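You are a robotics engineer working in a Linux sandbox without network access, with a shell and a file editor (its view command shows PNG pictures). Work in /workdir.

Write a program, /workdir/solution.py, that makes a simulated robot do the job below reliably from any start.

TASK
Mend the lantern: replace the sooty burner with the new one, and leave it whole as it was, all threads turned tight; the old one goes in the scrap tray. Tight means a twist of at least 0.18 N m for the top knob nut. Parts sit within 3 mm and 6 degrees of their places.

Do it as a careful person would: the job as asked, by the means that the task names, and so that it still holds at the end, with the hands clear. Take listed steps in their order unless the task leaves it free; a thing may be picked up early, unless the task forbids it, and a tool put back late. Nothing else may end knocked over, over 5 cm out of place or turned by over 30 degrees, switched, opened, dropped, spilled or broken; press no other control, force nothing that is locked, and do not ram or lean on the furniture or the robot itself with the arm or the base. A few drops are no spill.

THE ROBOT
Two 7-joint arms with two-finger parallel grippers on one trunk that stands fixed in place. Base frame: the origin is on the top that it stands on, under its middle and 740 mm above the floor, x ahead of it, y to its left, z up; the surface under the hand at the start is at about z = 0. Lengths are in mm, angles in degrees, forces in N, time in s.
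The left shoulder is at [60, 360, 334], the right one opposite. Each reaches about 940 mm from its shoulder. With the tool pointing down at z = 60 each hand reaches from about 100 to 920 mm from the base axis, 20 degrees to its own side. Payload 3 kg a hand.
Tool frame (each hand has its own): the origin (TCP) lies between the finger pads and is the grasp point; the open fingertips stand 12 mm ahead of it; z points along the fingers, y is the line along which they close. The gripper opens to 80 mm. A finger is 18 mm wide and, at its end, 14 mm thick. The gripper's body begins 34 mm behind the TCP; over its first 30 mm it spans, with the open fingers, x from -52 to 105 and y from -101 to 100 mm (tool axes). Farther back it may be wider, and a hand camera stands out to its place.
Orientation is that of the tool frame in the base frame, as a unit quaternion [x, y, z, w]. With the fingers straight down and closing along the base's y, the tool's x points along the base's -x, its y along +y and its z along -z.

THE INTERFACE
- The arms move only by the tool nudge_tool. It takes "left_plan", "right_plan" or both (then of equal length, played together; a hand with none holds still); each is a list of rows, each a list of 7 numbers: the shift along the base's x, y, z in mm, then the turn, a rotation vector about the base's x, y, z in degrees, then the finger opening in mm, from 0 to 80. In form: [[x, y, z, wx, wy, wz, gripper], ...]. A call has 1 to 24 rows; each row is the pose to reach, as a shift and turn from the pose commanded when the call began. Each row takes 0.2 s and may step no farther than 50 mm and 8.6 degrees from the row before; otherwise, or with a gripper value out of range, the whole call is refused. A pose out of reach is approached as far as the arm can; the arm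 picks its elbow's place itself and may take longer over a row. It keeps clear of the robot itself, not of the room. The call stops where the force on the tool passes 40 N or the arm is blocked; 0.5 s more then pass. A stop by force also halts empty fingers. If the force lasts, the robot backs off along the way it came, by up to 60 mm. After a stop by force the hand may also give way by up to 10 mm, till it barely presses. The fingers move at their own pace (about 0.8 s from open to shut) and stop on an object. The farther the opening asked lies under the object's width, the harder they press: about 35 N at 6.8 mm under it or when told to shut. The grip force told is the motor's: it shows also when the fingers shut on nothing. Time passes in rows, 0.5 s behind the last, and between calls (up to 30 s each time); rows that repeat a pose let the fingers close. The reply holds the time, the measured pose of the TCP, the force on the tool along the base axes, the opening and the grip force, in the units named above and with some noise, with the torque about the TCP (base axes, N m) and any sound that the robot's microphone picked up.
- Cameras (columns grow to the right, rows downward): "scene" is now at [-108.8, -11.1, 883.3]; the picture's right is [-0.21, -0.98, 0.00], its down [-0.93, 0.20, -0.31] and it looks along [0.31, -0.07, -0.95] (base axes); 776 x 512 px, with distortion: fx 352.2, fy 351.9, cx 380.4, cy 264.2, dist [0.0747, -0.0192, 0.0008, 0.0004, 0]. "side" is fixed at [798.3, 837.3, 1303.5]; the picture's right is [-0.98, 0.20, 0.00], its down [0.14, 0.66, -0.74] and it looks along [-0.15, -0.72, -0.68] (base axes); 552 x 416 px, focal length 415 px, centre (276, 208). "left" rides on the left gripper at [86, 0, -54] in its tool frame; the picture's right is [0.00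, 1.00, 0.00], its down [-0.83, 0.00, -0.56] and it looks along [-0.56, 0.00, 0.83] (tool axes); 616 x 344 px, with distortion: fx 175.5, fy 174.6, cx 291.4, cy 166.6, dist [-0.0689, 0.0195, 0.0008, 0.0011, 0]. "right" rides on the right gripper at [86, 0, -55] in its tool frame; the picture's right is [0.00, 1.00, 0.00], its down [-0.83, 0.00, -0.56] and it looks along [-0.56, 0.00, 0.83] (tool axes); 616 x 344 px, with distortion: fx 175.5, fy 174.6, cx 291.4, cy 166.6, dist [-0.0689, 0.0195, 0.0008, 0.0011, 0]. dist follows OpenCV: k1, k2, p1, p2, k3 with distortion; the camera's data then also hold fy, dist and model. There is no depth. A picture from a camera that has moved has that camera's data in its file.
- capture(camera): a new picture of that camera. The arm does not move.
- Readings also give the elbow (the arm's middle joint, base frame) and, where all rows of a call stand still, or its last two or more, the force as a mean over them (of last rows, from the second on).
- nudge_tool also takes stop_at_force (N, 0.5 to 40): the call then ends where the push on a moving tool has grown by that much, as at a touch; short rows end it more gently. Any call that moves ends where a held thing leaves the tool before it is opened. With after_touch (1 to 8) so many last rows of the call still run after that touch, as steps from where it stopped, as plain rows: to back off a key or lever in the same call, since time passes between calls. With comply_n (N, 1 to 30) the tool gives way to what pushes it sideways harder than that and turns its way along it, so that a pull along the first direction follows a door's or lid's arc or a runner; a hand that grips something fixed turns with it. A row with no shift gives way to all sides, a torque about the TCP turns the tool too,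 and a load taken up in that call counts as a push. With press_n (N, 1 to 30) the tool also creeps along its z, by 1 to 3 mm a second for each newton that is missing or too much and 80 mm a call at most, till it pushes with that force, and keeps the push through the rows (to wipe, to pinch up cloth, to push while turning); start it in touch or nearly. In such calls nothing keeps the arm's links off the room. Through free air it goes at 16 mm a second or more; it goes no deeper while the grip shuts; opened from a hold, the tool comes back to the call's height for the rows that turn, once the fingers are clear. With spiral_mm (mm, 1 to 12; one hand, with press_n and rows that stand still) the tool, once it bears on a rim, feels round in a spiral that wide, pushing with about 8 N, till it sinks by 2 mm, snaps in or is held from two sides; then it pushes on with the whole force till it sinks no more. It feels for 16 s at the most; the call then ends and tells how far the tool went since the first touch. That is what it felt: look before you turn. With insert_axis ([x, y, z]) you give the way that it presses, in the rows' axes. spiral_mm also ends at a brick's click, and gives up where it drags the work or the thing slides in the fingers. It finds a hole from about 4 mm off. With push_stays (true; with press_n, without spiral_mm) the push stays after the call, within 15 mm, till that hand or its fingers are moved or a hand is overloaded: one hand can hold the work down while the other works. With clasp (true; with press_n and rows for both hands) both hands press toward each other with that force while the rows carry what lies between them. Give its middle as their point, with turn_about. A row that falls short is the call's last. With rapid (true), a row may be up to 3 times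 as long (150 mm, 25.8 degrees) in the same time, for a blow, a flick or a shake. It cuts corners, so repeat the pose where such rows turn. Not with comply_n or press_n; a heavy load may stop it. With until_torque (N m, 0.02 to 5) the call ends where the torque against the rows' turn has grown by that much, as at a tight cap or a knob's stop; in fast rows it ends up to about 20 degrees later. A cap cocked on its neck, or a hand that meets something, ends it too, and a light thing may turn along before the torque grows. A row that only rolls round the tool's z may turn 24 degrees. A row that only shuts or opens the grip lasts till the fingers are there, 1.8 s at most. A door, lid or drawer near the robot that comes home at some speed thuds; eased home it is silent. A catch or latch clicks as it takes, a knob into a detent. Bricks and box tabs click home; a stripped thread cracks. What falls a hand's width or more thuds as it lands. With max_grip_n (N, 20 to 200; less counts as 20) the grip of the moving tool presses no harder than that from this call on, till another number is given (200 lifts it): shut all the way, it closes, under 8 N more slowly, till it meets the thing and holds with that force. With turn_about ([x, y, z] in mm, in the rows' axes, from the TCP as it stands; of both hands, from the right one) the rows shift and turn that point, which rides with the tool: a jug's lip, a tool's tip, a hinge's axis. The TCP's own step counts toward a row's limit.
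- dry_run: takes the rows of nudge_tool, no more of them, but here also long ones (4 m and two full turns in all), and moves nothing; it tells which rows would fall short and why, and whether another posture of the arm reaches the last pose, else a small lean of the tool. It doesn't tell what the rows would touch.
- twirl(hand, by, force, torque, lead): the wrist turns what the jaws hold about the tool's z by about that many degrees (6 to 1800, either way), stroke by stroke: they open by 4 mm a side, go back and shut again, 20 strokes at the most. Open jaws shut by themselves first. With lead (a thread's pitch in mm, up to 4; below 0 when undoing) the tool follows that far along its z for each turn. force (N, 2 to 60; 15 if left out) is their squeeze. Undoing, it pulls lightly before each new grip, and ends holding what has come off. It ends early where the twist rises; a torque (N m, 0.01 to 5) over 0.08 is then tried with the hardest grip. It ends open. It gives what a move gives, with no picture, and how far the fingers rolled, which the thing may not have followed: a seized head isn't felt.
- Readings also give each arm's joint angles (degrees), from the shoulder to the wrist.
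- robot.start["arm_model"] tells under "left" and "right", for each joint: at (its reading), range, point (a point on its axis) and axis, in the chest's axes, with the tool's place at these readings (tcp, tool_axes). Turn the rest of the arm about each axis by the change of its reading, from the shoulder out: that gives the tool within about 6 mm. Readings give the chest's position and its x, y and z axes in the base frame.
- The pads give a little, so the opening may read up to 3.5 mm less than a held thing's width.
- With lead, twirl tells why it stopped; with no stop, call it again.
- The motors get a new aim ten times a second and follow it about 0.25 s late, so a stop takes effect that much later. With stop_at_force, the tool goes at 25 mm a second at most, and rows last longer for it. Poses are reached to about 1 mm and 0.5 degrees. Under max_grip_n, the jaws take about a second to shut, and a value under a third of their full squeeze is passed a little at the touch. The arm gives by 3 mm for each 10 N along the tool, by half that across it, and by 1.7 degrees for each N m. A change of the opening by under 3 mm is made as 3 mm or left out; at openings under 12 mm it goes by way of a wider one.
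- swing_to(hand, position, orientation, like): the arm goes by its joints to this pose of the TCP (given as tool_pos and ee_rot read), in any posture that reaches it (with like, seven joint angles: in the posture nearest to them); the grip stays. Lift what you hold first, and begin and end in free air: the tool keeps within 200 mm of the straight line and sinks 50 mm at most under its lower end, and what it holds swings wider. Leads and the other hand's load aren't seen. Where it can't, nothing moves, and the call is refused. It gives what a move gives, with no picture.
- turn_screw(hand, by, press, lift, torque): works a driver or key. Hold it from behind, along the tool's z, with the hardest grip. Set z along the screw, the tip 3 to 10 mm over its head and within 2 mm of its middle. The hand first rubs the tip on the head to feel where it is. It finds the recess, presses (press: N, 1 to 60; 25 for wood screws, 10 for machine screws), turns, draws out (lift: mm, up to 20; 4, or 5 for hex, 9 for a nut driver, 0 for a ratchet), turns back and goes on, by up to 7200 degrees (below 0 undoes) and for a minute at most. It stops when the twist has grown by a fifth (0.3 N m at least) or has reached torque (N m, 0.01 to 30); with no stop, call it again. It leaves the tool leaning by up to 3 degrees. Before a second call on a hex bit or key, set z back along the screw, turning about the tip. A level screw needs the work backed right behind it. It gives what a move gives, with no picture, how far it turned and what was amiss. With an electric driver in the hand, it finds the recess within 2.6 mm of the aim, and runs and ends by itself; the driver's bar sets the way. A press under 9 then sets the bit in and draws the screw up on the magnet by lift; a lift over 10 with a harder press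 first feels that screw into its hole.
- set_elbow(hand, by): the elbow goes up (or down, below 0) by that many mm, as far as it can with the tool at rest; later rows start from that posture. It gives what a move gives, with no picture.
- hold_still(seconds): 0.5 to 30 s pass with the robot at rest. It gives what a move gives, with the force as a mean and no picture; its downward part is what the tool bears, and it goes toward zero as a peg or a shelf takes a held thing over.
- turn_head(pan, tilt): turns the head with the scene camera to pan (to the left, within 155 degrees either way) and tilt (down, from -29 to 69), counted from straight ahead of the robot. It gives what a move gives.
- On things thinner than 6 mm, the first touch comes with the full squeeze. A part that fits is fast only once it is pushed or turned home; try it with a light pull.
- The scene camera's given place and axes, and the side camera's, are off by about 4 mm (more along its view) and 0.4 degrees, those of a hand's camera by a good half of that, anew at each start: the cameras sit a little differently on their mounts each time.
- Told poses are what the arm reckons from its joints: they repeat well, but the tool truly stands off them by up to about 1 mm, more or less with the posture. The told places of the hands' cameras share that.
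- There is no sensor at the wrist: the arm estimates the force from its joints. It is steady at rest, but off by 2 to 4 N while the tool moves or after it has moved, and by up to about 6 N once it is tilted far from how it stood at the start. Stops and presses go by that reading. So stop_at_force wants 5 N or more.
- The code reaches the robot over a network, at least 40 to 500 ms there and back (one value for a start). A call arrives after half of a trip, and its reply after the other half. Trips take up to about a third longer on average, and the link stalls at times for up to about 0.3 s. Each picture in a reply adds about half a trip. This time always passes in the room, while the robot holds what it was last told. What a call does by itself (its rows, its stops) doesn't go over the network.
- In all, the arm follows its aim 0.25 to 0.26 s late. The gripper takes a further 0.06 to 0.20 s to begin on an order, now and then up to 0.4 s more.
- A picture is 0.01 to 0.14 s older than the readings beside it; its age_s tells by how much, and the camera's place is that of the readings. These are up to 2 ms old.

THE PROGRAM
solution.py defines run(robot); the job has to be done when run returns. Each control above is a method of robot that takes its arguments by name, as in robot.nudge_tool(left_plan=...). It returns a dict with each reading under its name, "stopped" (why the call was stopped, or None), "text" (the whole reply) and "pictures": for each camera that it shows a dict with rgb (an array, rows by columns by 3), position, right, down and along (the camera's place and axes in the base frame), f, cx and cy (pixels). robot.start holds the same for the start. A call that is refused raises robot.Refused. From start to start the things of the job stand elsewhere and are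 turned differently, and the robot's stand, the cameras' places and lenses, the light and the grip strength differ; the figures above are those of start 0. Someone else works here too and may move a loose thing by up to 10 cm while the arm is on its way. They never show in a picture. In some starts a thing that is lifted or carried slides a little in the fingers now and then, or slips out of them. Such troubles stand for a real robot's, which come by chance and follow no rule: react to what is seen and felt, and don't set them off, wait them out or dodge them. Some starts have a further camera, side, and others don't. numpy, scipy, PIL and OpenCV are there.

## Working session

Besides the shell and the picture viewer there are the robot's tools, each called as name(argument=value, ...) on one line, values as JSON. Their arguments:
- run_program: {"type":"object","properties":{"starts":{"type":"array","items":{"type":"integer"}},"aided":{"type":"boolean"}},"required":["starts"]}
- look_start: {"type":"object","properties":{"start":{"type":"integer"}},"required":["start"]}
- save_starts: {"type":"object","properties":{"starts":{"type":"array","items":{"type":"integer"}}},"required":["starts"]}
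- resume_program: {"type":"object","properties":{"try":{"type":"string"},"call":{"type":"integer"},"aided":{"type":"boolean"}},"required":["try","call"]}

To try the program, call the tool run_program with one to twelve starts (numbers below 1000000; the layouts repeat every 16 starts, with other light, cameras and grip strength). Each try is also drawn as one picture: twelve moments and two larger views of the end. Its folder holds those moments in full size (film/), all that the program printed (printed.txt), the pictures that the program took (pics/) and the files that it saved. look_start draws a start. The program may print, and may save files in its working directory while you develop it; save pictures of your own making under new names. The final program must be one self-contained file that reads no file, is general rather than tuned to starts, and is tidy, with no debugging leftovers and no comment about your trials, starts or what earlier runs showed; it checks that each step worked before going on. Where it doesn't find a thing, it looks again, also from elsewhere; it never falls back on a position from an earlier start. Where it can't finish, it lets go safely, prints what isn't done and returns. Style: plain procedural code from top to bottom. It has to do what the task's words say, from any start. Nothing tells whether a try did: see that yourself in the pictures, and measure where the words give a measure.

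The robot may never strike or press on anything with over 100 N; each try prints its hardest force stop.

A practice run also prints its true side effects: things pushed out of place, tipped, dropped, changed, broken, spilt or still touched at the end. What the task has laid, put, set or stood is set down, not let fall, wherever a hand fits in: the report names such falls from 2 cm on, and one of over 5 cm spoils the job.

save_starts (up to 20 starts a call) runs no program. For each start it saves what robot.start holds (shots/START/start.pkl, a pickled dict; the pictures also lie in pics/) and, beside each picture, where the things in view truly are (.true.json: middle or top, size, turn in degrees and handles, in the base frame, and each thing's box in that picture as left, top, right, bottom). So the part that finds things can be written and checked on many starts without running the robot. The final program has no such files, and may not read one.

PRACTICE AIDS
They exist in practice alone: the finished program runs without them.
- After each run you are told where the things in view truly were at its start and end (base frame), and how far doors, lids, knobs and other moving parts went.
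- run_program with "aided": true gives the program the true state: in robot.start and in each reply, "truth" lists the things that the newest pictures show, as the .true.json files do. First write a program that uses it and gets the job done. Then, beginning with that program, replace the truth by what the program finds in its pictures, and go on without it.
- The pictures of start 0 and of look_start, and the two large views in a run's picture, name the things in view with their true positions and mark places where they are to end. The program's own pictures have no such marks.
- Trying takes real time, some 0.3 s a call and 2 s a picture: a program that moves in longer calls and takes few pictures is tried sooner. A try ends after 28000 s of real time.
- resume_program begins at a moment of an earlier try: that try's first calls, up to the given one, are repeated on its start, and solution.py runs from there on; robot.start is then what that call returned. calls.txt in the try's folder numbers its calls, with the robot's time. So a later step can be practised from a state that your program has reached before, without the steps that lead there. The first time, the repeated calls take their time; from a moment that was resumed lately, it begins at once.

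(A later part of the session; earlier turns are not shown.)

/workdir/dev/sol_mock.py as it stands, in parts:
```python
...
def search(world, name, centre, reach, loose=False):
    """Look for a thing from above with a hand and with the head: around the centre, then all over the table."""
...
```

```bash
cd /workdir; L=runs/040_start534/log.txt; sed -n 693,790p $L | grep -v "TRUTH \(gauze\|lantern [gs]\|heat\|slot\|burner\)" | grep -i "stop\|force\|TRUTH\|^>" | cut -c1-220 | head -30; cat > dev/hop.py <<'E'
import sys,glob,re,numpy as np
for r in sorted(sum([glob.glob('runs/%s_*'%a) for a in sys.argv[1:]],[])):
    try: L=open(r+'/log.txt').read().split('\n')
    except: continue
    for i,l in enumerate(L):
        if not l.startswith('> seat_nut'): continue
        M=[]
        for m in L[i+1:]:
            if m.startswith(('>','twist','SETBACK')) or 'press' in m: break
            M.append(m)
        H=[m for m in M if 'HELD' in m]; 
        if not H or 'None' in H[0]: continue
        hz=float(re.search(r'\[([^\]]*)\]',H[0]).group(1).split()[2])
        C=[re.search(r' n(\d+) \[([^\]]*)\] h(-?\d+).*F\[([^\]]*)\]',m) for m in M if ' nudge ' in m]
        C=[(int(c.group(1)),[float(v) for v in c.group(2).split()],[float(v) for v in c.group(4).split()]) for c in C]
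        T=[k for k,m in enumerate([m for m in M if ' nudge ' in m]) if 'touch' in m]
        if not T: print(r[5:],'no touch'); continue
        k=T[-1]; base=198-hz
        e=[re.search(r'err \[([^\]]*)\]',m) for m in M if 'err' in m]
        e=[np.array([float(v) for v in x.group(1).split()]) for x in e]
        hops=[c for c in C[k+1:] if c[0]==6]
        print(r[5:].replace('start',''),'e%.1f'%np.hypot(*(e[0]-e[1])[:2]) if len(e)>1 else '','ez%.1f'%e[0][2],'rim %.1f/%d'%(C[k][1][2]-base,C[k][2][2]),'n',len(hops),' '.join('%.1f/%d'%(c[1][2]-base,c[2][2]) for c in hops[-7:]))
E
python3 dev/hop.py 035 036 039 040
```

```text
> search lantern 200 False
      TRUTH hire lantern tank [  74. -201.  132.] -> [  78. -203.  132.] tilt 1 yaw -85.0
      TRUTH hire lantern tank [  78. -203.  132.] -> [ 200. -208.  215.] tilt 2 yaw -94.0
      TRUTH hire lantern tank [ 200. -208.  215.] -> [ 280. -133.  215.] tilt 0 yaw -95.0
      TRUTH hire lantern tank [ 280. -133.  215.] -> [281. 170. 214.] tilt 1 yaw -96.0
      TRUTH hire lantern tank [281. 170. 214.] -> [ 324. -349.  213.] tilt 2 yaw 179.0
      TRUTH lantern leaflet [409. -74. 133.] -> [420. -79. 133.] tilt 0 yaw -96.0
      TRUTH hire lantern tank [ 324. -349.  213.] -> [195.   0. 214.] tilt 2 yaw 179.0
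Stopped: the lantern is nowhere to be seen
> let_go_safely
> park nut
  #591 t1173 nudge l n7 [ 199.7 -105.3  212.5] h-0 t0 g27.8 F[ 0 -2 -9] Tz-0.05 q[  45   -1   28  139    0   41 -107]  ['stopped in row 7 (left hand): the force on the tool passed its limit at 85 N (the readings are from
      TRUTH hire lantern tank [195.   0. 214.] -> [ 192. -104.  100.] tilt 1 yaw 178.0
      TRUTH hire lantern tank [ 192. -104.  100.] -> [ 192. -102.  132.] tilt 2 yaw 178.0
      TRUTH hire lantern tank [ 192. -102.  132.] -> [173. -76. 132.] tilt 2 yaw 178.0
  #595 t1178 nudge l n4 [180.  -80.  213.3] h-0 t-0 g27.8 F[-1  0 -9] Tz-0.09 q[  46   -6   29  144    4   41 -108] {'stop_': 12} ['touch']
      TRUTH hire lantern tank [173. -76. 132.] -> [172. -77. 101.] tilt 2 yaw 178.0
      TRUTH hire lantern tank [172. -77. 101.] -> [172. -77. 133.] tilt 2 yaw 178.0
035_209 e0.6 ez0.2 rim 0.2/0 n 1 -2.0/1
035_210 e1.1 ez1.0 rim 0.9/1 n 1 -0.8/0
035_213 e0.2 ez-0.0 rim 0.4/1 n 1 -1.5/1
035_214 e0.5 ez0.3 rim 0.5/2 n 1 -1.6/2
035_215 e1.4 ez-0.4 rim 0.2/-1 n 1 -1.8/1
035_218 e0.4 ez0.3 rim 0.3/0 n 1 -2.1/2
035_220 e0.5 ez0.5 rim -0.1/1 n 1 -2.3/0
035_221 e0.5 ez0.6 rim 0.3/2 n 1 -1.5/4
035_222 e1.0 ez-0.3 rim 0.4/1 n 1 -1.8/1
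035_223 e0.6 ez-0.2 rim -0.2/2 n 1 -2.1/1
036_214 e1.9 ez0.5 rim 0.5/1 n 1 -1.3/2
036_320 e0.8 ez1.1 rim 1.0/0 n 1 -1.3/1
036_321 e1.0 ez-1.3 rim -0.8/0 n 3 -1.0/5 -1.9/2 -2.4/2
036_323 e0.7 ez-0.8 rim -0.5/-1 n 1 -2.4/-1
036_324 e1.6 ez0.2 rim 0.1/2 n 1 -1.7/4
036_326 e1.1 ez0.7 rim 0.8/0 n 4 0.6/5 0.6/6 0.7/5 -1.4/3
036_329 e0.9 ez-0.1 rim -0.5/0 n 1 -2.4/2
036_333 e0.2 ez-0.8 rim -0.3/2 n 1 -2.5/2
039_512 e2.6 ez1.5 rim 1.1/3 n 4 1.0/7 1.0/5 0.8/5 -1.2/1
039_513 e0.8 ez-0.5 rim 0.3/0 n 1 -1.9/1
039_514 e1.2 ez-0.7 rim 0.2/1 n 1 -1.9/0
039_515 e0.5 ez0.2 rim -0.1/2 n 1 -2.0/2
039_516 e0.6 ez-0.7 rim -0.3/0 n 1 -2.0/3
039_517 e0.1 ez0.8 rim 0.5/0 n 1 -1.6/0
039_518 e0.1 ez1.3 rim 0.9/0 n 1 -1.2/2
039_519 e2.0 ez0.5 rim 0.0/1 n 3 -0.9/5 -0.9/6 -1.8/2
039_520 e0.7 ez-0.0 rim 0.3/0 n 1 -1.6/2
039_521 e0.8 ez-1.1 rim -1.1/0 n 1 -3.1/0
039_522 e1.5 ez0.5 rim 0.3/1 n 1 -1.7/1
039_523 e0.5 ez0.0 rim 0.2/0 n 1 -1.9/1
040_524 e1.1 ez-0.8 rim -0.5/0 n 1 -2.7/1
040_525 e0.5 ez0.1 rim 0.0/1 n 1 -2.2/2
040_526 e6.9 ez0.7 rim 0.7/0 n 26 0.1/3 -0.2/3 0.3/6 -0.5/2 -0.1/2 -0.2/4 -0.6/3
040_527 e1.6 ez-0.1 rim 0.5/1 n 3 0.2/6 0.1/5 -1.8/3
040_528 e1.6 ez0.5 rim 0.5/0 n 1 -1.3/2
040_529 e1.7 ez0.2 rim 0.4/0 n 1 -1.7/2
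040_530 e0.4 ez0.2 rim 0.2/0 n 1 -2.2/-1
040_531 e0.6 ez0.1 rim -0.2/0 n 1 -1.7/0
040_533 e1.0 ez0.8 rim 0.3/1 n 1 -1.5/2
040_534 e1.1 ez0.3 rim -1.3/1 n 50 0.5/10 -0.8/7 -0.1/9 0.4/10 -0.4/6 0.7/10 -0.4/7
040_start534 no touch
040_535 e0.3 ez0.0 rim -0.5/3 n 1 -2.4/2
```

```bash
cd /workdir; L=runs/040_start526/log.txt; grep -n "Dropped" $L; sed -n 492,560p $L | grep -v "swing" | cut -c1-165; echo ...; sed -n 666,692p $L | cut -c1-150
```

```text
421:SETBACK Dropped('nut')
488:SETBACK Dropped('nut')
  #449 t862 nudge l n18 [490.8 291.3 133.1] h-160 t20 g60.1 F[-2 -1  0] Tz0.16 q[ 86  65 -85 130  66  90 -20]  
  #450 t864 nudge l n1 [491.  291.4  96.4] h-160 t20 g60.1 F[ 0  0 -2] Tz0.09 q[ 84  67 -80 130  70  87 -21] {'stop_': 12} 
    INSPECT nut [520.8 302.    0. ] [0. 0.] err [-0.2 -3.  -0.5] T 180 -22.0
> relay nut
> pick_anyhow nut
> rest left
  #452 t875 nudge l n7 [491.4 291.5 330.2] h-160 t20 g60.1 F[-2 -1  0] Tz0.04 q[  91   58 -108  121   49  107  -15]  
  #460 t896 nudge r n5 [516.6 302.3 161.9] h-5 t53 g52.5 F[1 0 0] Tz-0.28 q[ 51  55  20  71 -80  62 -69]  
  #461 t900 nudge r n2 [516.8 302.2  78.8] h-5 t53 g52.5 F[1 1 1] Tz-0.13 q[ 53  64  17  66 -83  59 -64] {'stop_': 12} 
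    SIGHT right nut reach 18  ok 0.71 [521.  305.1   0. ] [0. 0.] err [ 0.   0.1 -0.5] T 180
  #463 t901 nudge r n2 [517.1 305.1  78.8] h-5 t53 g52.5 F[0 1 0] Tz-0.16 q[ 53  64  17  65 -83  60 -65]  
  #464 t903 nudge r n2 [516.6 305.1  43. ] h-5 t53 g52.5 F[0 1 0] Tz0.00 q[ 54  69  16  61 -83  59 -64] {'stop_': 12} 
  #465 t904 nudge r n1 [517.5 304.5  37.6] h-5 t53 g52.5 F[1 0 1] Tz-0.13 q[ 54  70  16  61 -83  58 -64]  
  #466 t906 nudge r n4 [517.4 305.3  18.7] h-5 t53 g52.5 F[0 1 0] Tz-0.11 q[ 55  72  15  58 -84  58 -63]  
  #467 t907 nudge r n1 [517.3 305.4  18.6] h-5 t53 g27.6 F[0 1 0] Tz-0.09 q[ 55  72  15  58 -84  58 -63]  
  #468 t908 nudge r n3 [517.4 304.7  57.9] h-5 t53 g27.6 F[0 1 0] Tz-0.25 q[ 54  67  15  63 -82  59 -64]  
> park nut
  #470 t912 nudge r n14 [356.7 277.5 162.2] h30 t53 g27.6 F[0 0 0] Tz-0.13 q[  47   34   24  108 -106   38  -58]  
  #471 t916 nudge r n2 [356.8 277.7  78.5] h30 t53 g27.6 F[0 0 0] Tz-0.05 q[  49   44   21  104 -114   41  -50] {'stop_': 12} 
  #472 t919 nudge r n2 [356.9 277.7  34.3] h30 t53 g27.6 F[1 0 0] Tz-0.07 q[  50   49   20  100 -118   42  -46] {'stop_': 12} 
  #473 t920 nudge r n3 [357.2 277.6  29.6] h30 t53 g27.6 F[ 0 -1  0] Tz-0.09 q[  51   50   20  100 -118   42  -46]  
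  #474 t923 nudge r n13 [356.7 278.4  18.7] h30 t53 g27.6 F[-1 -1  0] Tz-0.17 q[  51   52   20   99 -119   42  -45]  ['touch']
  #475 t924 nudge r n1 [356.8 278.4  18.6] h30 t53 g52.5 F[-1 -1  0] Tz-0.17 q[  51   52   20   99 -119   42  -45]  
  #476 t925 nudge r n3 [356.9 277.5  73.6] h30 t53 g52.5 F[ 1  0 -1] Tz-0.35 q[  50   44   20  103 -115   40  -49]  
    SIGHT right nut reach 18  ok 0.83 [360.1 280.2   0. ] [0. 0.] err [ 0.1  0.2 -0.5] T 180
> rest right
  #478 t929 nudge r n8 [426.8 277.7 330.5] h30 t53 g52.5 F[0 0 0] Tz-0.39 q[ 39  22  25 103 -81  32 -87]  
> take nut
SETBACK Blocked('the left arm found no clear way')
> relay nut
> pick_anyhow nut
> rest left
  #484 t962 nudge r n3 [358.6 278.8 245.3] h30 t44 g52.5 F[0 0 0] Tz0.03 q[  10   48   71  108 -102   59  -83]  
  #485 t969 nudge r n4 [358.4 279.   78.4] h30 t44 g52.5 F[1 0 0] Tz-0.05 q[  20   62   57  104 -119   57  -71] {'stop_': 12} 
    SIGHT right nut reach 18  ok 0.83 [360.8 280.8   0. ] [0. 0.] err [ 0.8  0.8 -0.5] T 180
  #487 t970 nudge r n2 [359.5 279.5  78.8] h30 t44 g52.5 F[-1  0 -1] Tz-0.20 q[  20   62   57  104 -119   57  -71]  
  #488 t972 nudge r n2 [359.5 279.1  42.6] h30 t44 g52.5 F[1 0 0] Tz-0.17 q[  22   66   54  102 -122   56  -69] {'stop_': 12} 
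  #489 t973 nudge r n1 [359.7 279.6  38.1] h30 t44 g52.5 F[ 0 -2  0] Tz0.05 q[  22   66   54  101 -123   56  -68]  
  #490 t975 nudge r n4 [359.4 279.1  18.8] h30 t44 g52.5 F[0 0 0] Tz-0.14 q[  23   68   52  100 -124   56  -67]  
  #491 t976 nudge r n1 [359.6 279.   18.7] h30 t44 g27.8 F[0 0 0] Tz-0.15 q[  23   68   52  100 -124   56  -67]  
  #492 t978 nudge r n3 [359.4 279.4  59. ] h30 t44 g27.8 F[ 0  0 -1] Tz-0.32 q[  21   64   55  103 -121   56  -70]  
> park nut
  #494 t980 nudge r n8 [378.7 318.2 245.8] h30 t44 g27.8 F[ 0 -2 -2] Tz-0.03 q[  17   53   68   98 -102   60  -87]  
  #495 t988 nudge r n4 [378.7 318.8  78.6] h30 t44 g27.8 F[ 0 -1  0] Tz0.03 q[  24   66   56   93 -117   56  -76] {'stop_': 12} 
  #496 t990 nudge r n2 [378.3 318.   35. ] h30 t44 g27.8 F[0 0 1] Tz-0.04 q[  27   70   52   90 -120   54  -74] {'stop_': 12} 
  #497 t991 nudge r n3 [378.8 318.3  30.8] h30 t44 g27.8 F[ 0 -1  0] Tz-0.01 q[  27   70   52   90 -120   54  -73]  
  #498 t994 nudge r n13 [378.8 319.2  18.5] h30 t44 g27.8 F[0 0 0] Tz0.03 q[  28   72   52   89 -122   54  -73]  ['touch']
  #499 t995 nudge r n1 [378.8 319.2  18.4] h30 t44 g52.8 F[ 0 -1  0] Tz0.03 q[  28   72   52   89 -122   54  -73]  
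  #500 t996 nudge r n3 [378.9 318.7  72.7] h30 t44 g52.8 F[ 1  0 -1] Tz-0.31 q[  25   67   55   93 -117   56  -76]  
    SIGHT right nut reach 18  ok 0.80 [379.8 320.2   0. ] [0. 0.] err [ 0.8  1.2 -0.5] T 180
> rest right
  #502 t1002 nudge r n7 [379.1 318.3 330.7] h30 t44 g52.8 F[ 0 -1  0] Tz-0.07 q[ 15  48  73  95 -94  64 -95]  
> take nut
...
> take nut
  #601 t1280 swing l n0 [ 267.3  144.7 1182.7] h159 t-117 g60.1 F[0 2 2] Tz-0.16 q[ 29 -15  10  48  -1  37 -40]  
  #602 t1282 swing l n0 [629.2 -53.4 625.7] h104 t-32 g60.1 F[-1  0  0] Tz0.18 q[ 69   8 -37  83  11  50 -54]  
  #603 t1284 swing l n0 [536.1  81.8 298.8] h98 t9 g60.1 F[-1 -2  0] Tz0.20 q[112  29 -86 118  21  62 -66]  
  #604 t1286 swing l n0 [360.6 220.1 329.8] h105 t-0 g60.1 F[-4 -1  0] Tz0.16 q[ 151   58 -134  153   38   78  -84]  
  #606 t1288 nudge l n3 [360.9 219.4 245.3] h115 t0 g52.0 F[-2 -1  0] Tz0.16 q[ 145   61 -119  159   53   72  -81]  
  #607 t1295 nudge l n4 [361.8 218.8  73.3] h115 t0 g52.0 F[-1  0  1] Tz0.04 q[123  47 -78 160  82  46 -93] {'stop_': 12} 
    SIGHT left nut reach 18  ok 0.59 [359.7 227.    0. ] [0. 0.] err [-2.3  4.  -0.5] T 180
  #609 t1296 nudge l n1 [359.8 226.   73.3] h115 t0 g52.0 F[-2 -1  1] Tz0.11 q[123  47 -79 160  82  46 -94]  
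  #610 t1298 nudge l n1 [359.9 226.3  46.1] h115 t0 g52.0 F[-2  0  0] Tz0.22 q[117  48 -71 158  88  44 -98] {'stop_': 12} 
  #611 t1299 nudge l n1 [360.  226.3  41.4] h115 t0 g52.0 F[ 0 -2  1] Tz0.22 q[116  49 -70 158  90  45 -98]  
  #612 t1300 nudge l n5 [359.9 226.9  18.5] h115 t0 g52.0 F[-1  0  0] Tz0.19 q[ 112   51  -64  156   94   44 -101]  
  #613 t1302 nudge l n1 [359.9 226.9  18.5] h115 t0 g27.3 F[-1  0  0] Tz0.19 q[ 112   51  -64  156   94   44 -101]  
  #614 t1303 nudge l n3 [359.5 226.3  57.9] h115 t0 g27.3 F[-1  0 -2] Tz-0.06 q[120  47 -74 159  86  45 -96]  
> screw_on 87
> seat_nut 87
  #615 t1307 nudge l n8 [359.7 226.7 329.8] h115 t0 g27.3 F[-2  0 -2] Tz0.13 q[ 145   64 -131  152   43   83  -80]  
  #616 t1310 swing l n0 [553.4 167.8 548.3] h117 t-24 g27.3 F[-1 -2  1] Tz0.11 q[ 114   39 -124  106   55   90  -74]  
  #617 t1313 swing l n0 [515.2   8.7 312.9] h101 t-16 g27.3 F[-2 -1 -1] Tz0.00 q[ 72  17 -48 106  43  82 -66]  
  #618 t1316 swing l n0 [ 301.8 -159.5  457.1] h69 t-27 g27.3 F[-1  0 -1] Tz0.01 q[ 44  -1  10 105  34  76 -60]  
  #619 t1318 swing l n0 [ 204.6 -150.3  301.2] h64 t-3 g27.3 F[-2  1  0] Tz0.10 q[ 10  10  62 116   6  70 -46]  
  #620 t1320 swing l n0 [ 108.6 -139.6  329.8] h47 t-0 g27.3 F[-1  2 -1] Tz0.02 q[-22  23 111 127 -23  64 -31]  
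  #622 t1322 nudge l n2 [ 110.  -139.2  245.3] h37 t-0 g27.3 F[-1  2 -1] Tz0.07 q[ -9  17  95 133 -23  50 -42]  
    HELD nut [  1.3   1.6 -19. ] 0.59 err [5.3 4.6 0.7]
    SIGHT left lantern reach 18  ok 0.73 [ 107.4 -139.4    0. ] [0. 0.] err [ 0.5 -0.3  0. ] T 0
  #624 t1323 nudge l n1 [ 106.4 -140.8  244.9] h37 t0 g27.3 F[-1  0 -1] Tz0.15 q[ -8  17  94 133 -22  50 -42]  
  #625 t1324 nudge l n2 [ 106.5 -140.5  222.2] h37 t0 g27.3 F[-1 -1  1] Tz0.12 q[ -1  16  86 134 -23  47 -42] {'stop_': 12} 
```

```bash
cd /workdir; cat src/p7_match.py
```

```text
# ---------------------------------------------------------------- how the things look

# Round things as profiles from the foot up and inward: radius, height, and how clearly that corner shows as a rim.
PROFILES = {
    'nut': [(3, 0.1, 1), (8.4, 0.1, 0.5), (8.4, 8, 0), (13.85, 9.1, 1), (13.85, 20, 0.25), (12.7, 20.85, 1)],
    'shade': [(62.2, 2.5, 1), (19.5, 15, 1), (19.5, 30, 1), (3.5, 30, 1)],
    'chimney': [(21.5, 1, 1), (25, 1, 0.5), (24.5, 23, 1), (3.2, 23, 1)],
    'shield': [(33, 3, 1), (11.2, 6, 0), (11.2, 17, 0.5), (3.5, 17, 1)],
    'globe': [(26.3, 0, 0.7), (28.75, 0, 0.3), (28.75, 70, 1)],
    'mantle': [(10, 0, 0.5), (14, 6, 0.5), (14, 30, 1), (10, 36, 0.5), (3.5, 36, 1)],
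    'burner': [(3.3, 0, 1), (16.5, 0, 0.5), (16.5, 14, 1), (11.2, 14, 0), (11.2, 23.5, 0.5), (3.3, 24, 1)],
    'lantern': [(48, 0, 0), (55.2, 30, 1), (48, 50, 0), (33, 68, 0), (35, 81, 1), (30, 81, 1), (30, 75, 0),
                (3, 75, 0), (3, ROD_TOP, 0.5)]}
PROFILES['sooty burner'] = PROFILES['burner']
# Colours as ranges of blueness, redness and brightness, counted from the wood's.
BRASS, BLUE = ((-3, -0.3), (-0.4, 0.45), (-1.5, 2)), ((0.42, 2), (-2, -0.38), (-1.5, 1))
CREAM, WHITE = ((0.1, 0.4), (-0.4, -0.12), (0, 1.2)), ((0.2, 0.5), (-0.45, -0.17), (0.15, 1.5))
METAL, SOOT = ((0.12, 0.55), (-0.55, 0.05), (-1.3, 2)), ((0.1, 0.55), (-0.55, -0.1), (-2.5, -0.35))
WOOD, GREY = ((-0.2, 0.25), (-0.2, 0.2), (-0.9, 0.6)), ((0.2, 0.7), (-0.7, -0.17), (-1.5, 0.15))
YELLOW = ((-0.1, 0.25), (-0.35, -0.1), (0.1, 1.2))
# Rings on their upper faces: radius, height, colour.
FACES = {
    'nut': [(4, 21, BRASS), (10, 21, BRASS)],
    'shade': [(38, 9, CREAM), (54, 4, CREAM), (15, 30, BLUE)],
    'chimney': [(10, 23, METAL), (20, 23, METAL)],
    'shield': [(18, 5, METAL), (28, 4, METAL)],
    'globe': [(15, 0, WOOD)],
    'mantle': [(7.5, 36, WHITE)],
    'burner': [(7.5, 24, BRASS), (13, 14, BRASS)],
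    'sooty burner': [(7.5, 24, SOOT), (13, 14, SOOT)],
    'lantern': [(49, 48, BLUE)]}
# The colours that give the silhouette of a part that may have fallen over.
MASKS = {'nut': ((-3, -0.5), *BRASS[1:]), 'burner': ((-3, -0.5), *BRASS[1:]), 'mantle': WHITE, 'chimney': METAL,
         'sooty burner': ((0.17, 0.34), (-0.32, -0.1), SOOT[2])}
# Flat things by the corners of a face, and its colour.
PANELS = {
    'tray': ([(-69, -54, 30), (69, -54, 30), (69, 54, 30), (-69, 54, 30)], GREY),
    'stand': ([(-50, -50, 9), (50, -50, 9), (50, 50, 9), (-50, 50, 9)], YELLOW),
    'leaflet': ([(-210, -97, 2), (210, -97, 2), (210, 55, 265), (-210, 55, 265)], WHITE)}


def ring(radius, z, count):
    angles = np.arange(count) * 2 * np.pi / count
    return np.column_stack([radius * np.cos(angles), radius * np.sin(angles), np.full(count, z)])


def in_sight(points, camera, discs):
    """Whether the camera sees the points past discs (radius, height) around the z axis."""
    share = (discs[:, 1] - points[:, 2:]) / (camera[2] - points[:, 2:] + 1e-6)
    hits = points[:, None, :2] + share[..., None] * (camera - points)[:, None, :2]
    return ~((share > 0.002) & (np.linalg.norm(hits, axis=2) < discs[:, 0] - 0.3)).any(1)


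def round_model(pieces, camera):
    """What a camera sees of round things (name, height) on one axis.

    Gives points on the edges with their directions and weights, and points on the faces with their colours.
    """
    edges, faces, discs = [], [], [(0, 0)]
    for name, foot in pieces:
        profile = np.array(PROFILES[name], float) + [0, foot, 0]
        for radius, z, weight in profile:
            points = ring(radius, z, 12 + 2 * int(radius / 2.5))
            edges.append(np.column_stack([points, np.cross(points, [0, 0, 1 / radius]), [weight] * len(points)]))
        for low, high in zip(profile, profile[1:]):
            discs += [] if name == 'globe' else [(low + share * (high - low))[:2] for share in (0, 0.12, 0.5, 1)]
            grazing = low[0] / (np.hypot(*camera[:2]) + 1e-6)
            if high[1] - low[1] > 8 and abs(high[0] - low[0]) < 1 and grazing < 0.8:
                for angle in np.arctan2(camera[1], camera[0]) + np.arccos(grazing) * np.array([1, -1]):
                    edges += [[low[0] * np.cos(angle), low[0] * np.sin(angle), z, 0, 0, 1, min(1, 0.3 / grazing)]
                              for z in np.arange(low[1] + 2, high[1], 4 if low[0] > 5 else 10)]
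        if name != 'globe' or foot == 0:
            faces += [[*point, *np.ravel(colour)]
                      for radius, z, colour in FACES[name] for point in ring(radius, z + foot, 10)]
    edges, faces, discs = np.vstack(edges), np.reshape(faces, (-1, 9)), np.array(discs)
    through_foot = (np.hypot(*edges[:, :2].T) < 5) & (pieces[0][0] == 'chimney')
    return (edges[(in_sight(edges[:, :3], camera, discs) | through_foot) & (edges[:, 6] > 0)],
            faces[in_sight(faces[:, :3] + [0, 0, 1], camera, discs)])


def lying_globe_model(camera):
    """The globe on its side shows as two lines: their edge points, and points on, outside and between them."""
    grazing = np.arctan2(camera[1], camera[0]) + np.arccos(27 / max(30, np.hypot(*camera[:2]))) * np.array([1, -1])
    angle, radius, z = grid(grazing, [26.5, 32.5, 20.5, 13, 5, 24, 29], np.linspace(4, 66, 9)).T
    points = np.column_stack([radius * np.cos(angle), radius * np.sin(angle), z])
    on_edge = np.isin(radius, [24, 29])
    return np.column_stack([points[on_edge], np.tile([0, 0, 1, 1], (on_edge.sum(), 1))]), points[~on_edge]


def panel_model(name):
    """The edge points and face points of a flat thing."""
    corners, colour = np.array(PANELS[name][0], float), PANELS[name][1]
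    edges = [[*(a + share * (b - a)), *((b - a) / np.linalg.norm(b - a)), 1]
             for a, b in zip(corners, np.roll(corners, 1, 0)) for share in np.linspace(0.1, 0.9, 14)]
    shares = grid(*[np.linspace(0.12, 0.88, 5)] * 2)
    points = corners[0] + shares @ (corners[[1, 3]] - corners[0])
    return np.array(edges), np.column_stack([points, np.tile(np.ravel(colour), (len(points), 1))])


def pose_axes(pose):
    """The axes of a thing at a pose: x, y, z of its foot, its turn, and its lean toward that turn."""
    return Rotation.from_euler('ZY', pose[3:], degrees=True).as_matrix()


def silhouette(name, camera):
    """Points across a camera's line of sight through a part, and whether each lies within its outline."""
    (radii, heights, _), middle = np.array(PROFILES[name]).T, np.array([0, 0, PARTS[name]['height'] / 2])
    size, across = np.hypot(radii.max(), middle[2]), np.linalg.svd([camera - middle])[2][1:]
    points = middle + grid(*[np.linspace(-1.45 * size, 1.45 * size, 29)] * 2) @ across
    rays = (camera - points) / np.linalg.norm(camera - middle)
    x, y, z = (points + np.linspace(-size, size, 31)[:, None, None] * rays).T
    return np.column_stack([points, (np.hypot(x, y) < np.interp(z, heights, radii, 0, 0)).any(1)])


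def with_mask(view, name, close=False):
    """The view with a mask of the part's colour, which serves for a part on its side or seen from close by."""
    if name not in MASKS:
        return view
    mask = coloured(view['tones'], *np.array(MASKS[name]).T).astype(np.float32)
    return dict(view, mask=mask, leans=(0, 180) if close and name != 'chimney' else (45, 135))


def masked(view, lean):
    return 'mask' in view and view['leans'][0] <= lean <= view['leans'][1]


def model(view, pieces, pose):
    """The edges and faces of a thing at a pose, in the base's axes from its foot.

    In a view with a mask of the thing's colour, its silhouette stands for the faces.
    """
    axes, name = pose_axes(pose), pieces[0][0]
    camera = (view['place'] - pose[:3]) @ axes
    edges, faces = panel_model(name) if name in PANELS else round_model(pieces, camera)
    if name == 'globe' and pose[4] > 45:
        edges, faces = lying_globe_model(camera)
    elif masked(view, pose[4]):
        faces = silhouette(name, camera)
    elif pose[4] > 135:
        foot = ring(0.6 * PARTS[name]['radius'], 0, 10)
        faces = np.column_stack([foot, np.tile(np.ravel(FACES[name][0][2]), (len(foot), 1))])
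    return (np.column_stack([edges[:, :3] @ axes.T, edges[:, 3:6] @ axes.T, edges[:, 6]]),
            np.column_stack([faces[:, :3] @ axes.T, faces[:, 3:]]))


def outline(pieces, pose, margin=1.5):
    """Points that span a thing at a pose."""
    if pieces[0][0] in PANELS:
        points = PANELS[pieces[0][0]][0]
    else:
        points = np.vstack([ring(radius + margin, foot + z, 16)
                            for name, foot in pieces for radius, z, _ in PROFILES[name]])
    return pose[:3] + points @ pose_axes(pose).T


def coloured(tone, low, high):
    """Whether the tones lie in a colour's ranges, allowing for glints, which pale it."""
    return ((tone > low) & (tone < high + (tone[..., 2:] > 0.6) * np.float32([0.4, 0, 0]))).all(-1)


def like_glass(tone):
    """How much the tones at the lying globe's points look like two dark lines on wood with a grey sheen between."""
    line, outside, inside = tone[:, :, 0], tone[:, :, 1], tone[:, :, 2:]
    dark = (np.minimum(outside, inside[:, :, 0]) - line)[..., 2] / 0.14
    sheen = (inside.mean((1, 2, 3)) - outside.mean(2).min(1))[:, 0] / 0.06
    wood = coloured(outside, *np.array(WOOD).T).mean(2).max(1)
    return dark.clip(0.1, 1).mean(2).min(1) * sheen.clip(0.2, 1) * wood


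def match(view, shape, places, kind):
    """How well a model fits a picture at each of the places, by its edges and by the colours of its faces."""
    edges, faces = shape
    by_lines, by_silhouette = faces.shape[1] == 3, faces.shape[1] == 4
    kind = 'plain' if kind == 'sharp' and (by_lines or by_silhouette) else kind
    pixels = project(view, places[:, None] + edges[:, :3])
    middle = project(view, places.mean(0) + edges[None, :, :3])
    dx, dy = (project(view, places.mean(0) + edges[:, :3] + edges[:, 3:6]) - middle[0]).T
    across = np.column_stack([dy * dy - dx * dx, -2 * dx * dy]) / (dx * dx + dy * dy + 1e-9)[:, None]
    weights = edges[:, 6] * (sample(view['free'], middle if kind == 'sharp' else pixels) > 0.99)
    fit = ((sample(view[kind], pixels) * across).sum(2) * weights).sum(1)
    fit /= np.sqrt(weights.sum(1) * edges[:, 6].sum() + 1)
    if kind == 'sharp' or len(faces) == 0:
        return fit
    pixels = project(view, places[:, None] + faces[:, :3])
    free = sample(view['free'], pixels) > 0.99
    if by_silhouette:
        mask, inside = sample(view['mask'], pixels), faces[:, 3]
        shared, either = (free * mask * inside).sum(1), (free * np.maximum(mask, inside)).sum(1)
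        return (shared / (either + 0.3 * (~free * inside).sum(1))) ** 1.5 * (0.7 + 0.3 * fit)
    tone = sample(view['tones'], pixels)
    if by_lines:
        return np.sqrt(fit.clip(0)) * like_glass(tone.reshape(len(places), 2, 5, -1, 3)) * free.mean(1)
    right = coloured(tone, faces[:, 3::2], faces[:, 4::2])
    return fit * (0.35 + 0.65 * ((right & free).sum(1) + 0.5) / (free.sum(1) + 1))


def settle(view, pieces, pose, steps):
    """Refine a pose by steps in its place, turn and lean; gives the pose and its score."""
    pose = np.array(pose, float)
    places = pose[:3] + grid(np.arange(-6, 7), np.arange(-6, 7), [0]) * steps[:3]
    pose[:3] = places[match(view, model(view, pieces, pose), places, 'sharp').argmax()]
    for scale in (1, 0.6, 0.35, 0.2) if any(steps[3:]) else (1,):
        options = []
        for turn in grid(*[[0, -step, step] if step else [0] for step in steps[3:]]) * scale:
            turned = pose + [0, 0, 0, *turn]
            fit = partial(match, view, model(view, pieces, turned), kind='sharp')
            turned[:3] = climb(fit, pose[:3], np.array(steps[:3]) * scale, 3 if any(steps[3:]) else 6)
            options.append((fit(turned[None, :3])[0], turned))
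        pose = max(options, key=lambda option: option[0])[1]
    return pose, match(view, model(view, pieces, pose), pose[None, :3], 'plain')[0]


def spot(view, pieces, centre, reach, stances, free=(0, 0, 0), allowed=None):
    """The pose within reach of the centre at which a thing fits the picture best, and its score.

    stances are the heights, turns and leans to try, free the steps by which these may then change.
    allowed tells for places and a stance whether the thing can be there.
    """
    centre, found = np.array(centre[:2], float), []
    top = outline(pieces, np.array([*centre, *stances[0]]))[:, 2].max()
    step = np.clip(2 * np.linalg.norm(view['place'] - [*centre, top]) / view['f'], 1.2, 6)
    cell = min(2 * reach, 20 * step)
    count = np.ceil(reach / cell - 0.5)
    shifts = grid(*[np.arange(-cell / 2, cell / 2 + step / 2, step)] * 2)
    for middle in centre + cell * grid(*[np.arange(-count, count + 1)] * 2):
        near = (middle + shifts)[np.linalg.norm(middle + shifts - centre, axis=1) <= reach]
        for stance in stances if len(near) else ():
            places = np.column_stack([near, np.full(len(near), stance[0])])
            places = places[allowed(places, stance)] if allowed else places
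            if len(places):
                scores = match(view, model(view, pieces, np.array([*middle, *stance])), places, 'broad')
                found.append((scores.max(), [*places[scores.argmax(), :2], *stance]))
    found.sort(key=lambda option: -option[0])
    options = []
    for lean in {stance[2] for stance in stances}:
        poses = [pose for _, pose in found if pose[4] == lean]
        options += [settle(view, pieces, pose, [step / 2, step / 2, *free]) for pose in poses[:4]]
    return max(options, key=lambda option: option[1], default=(None, 0))
```

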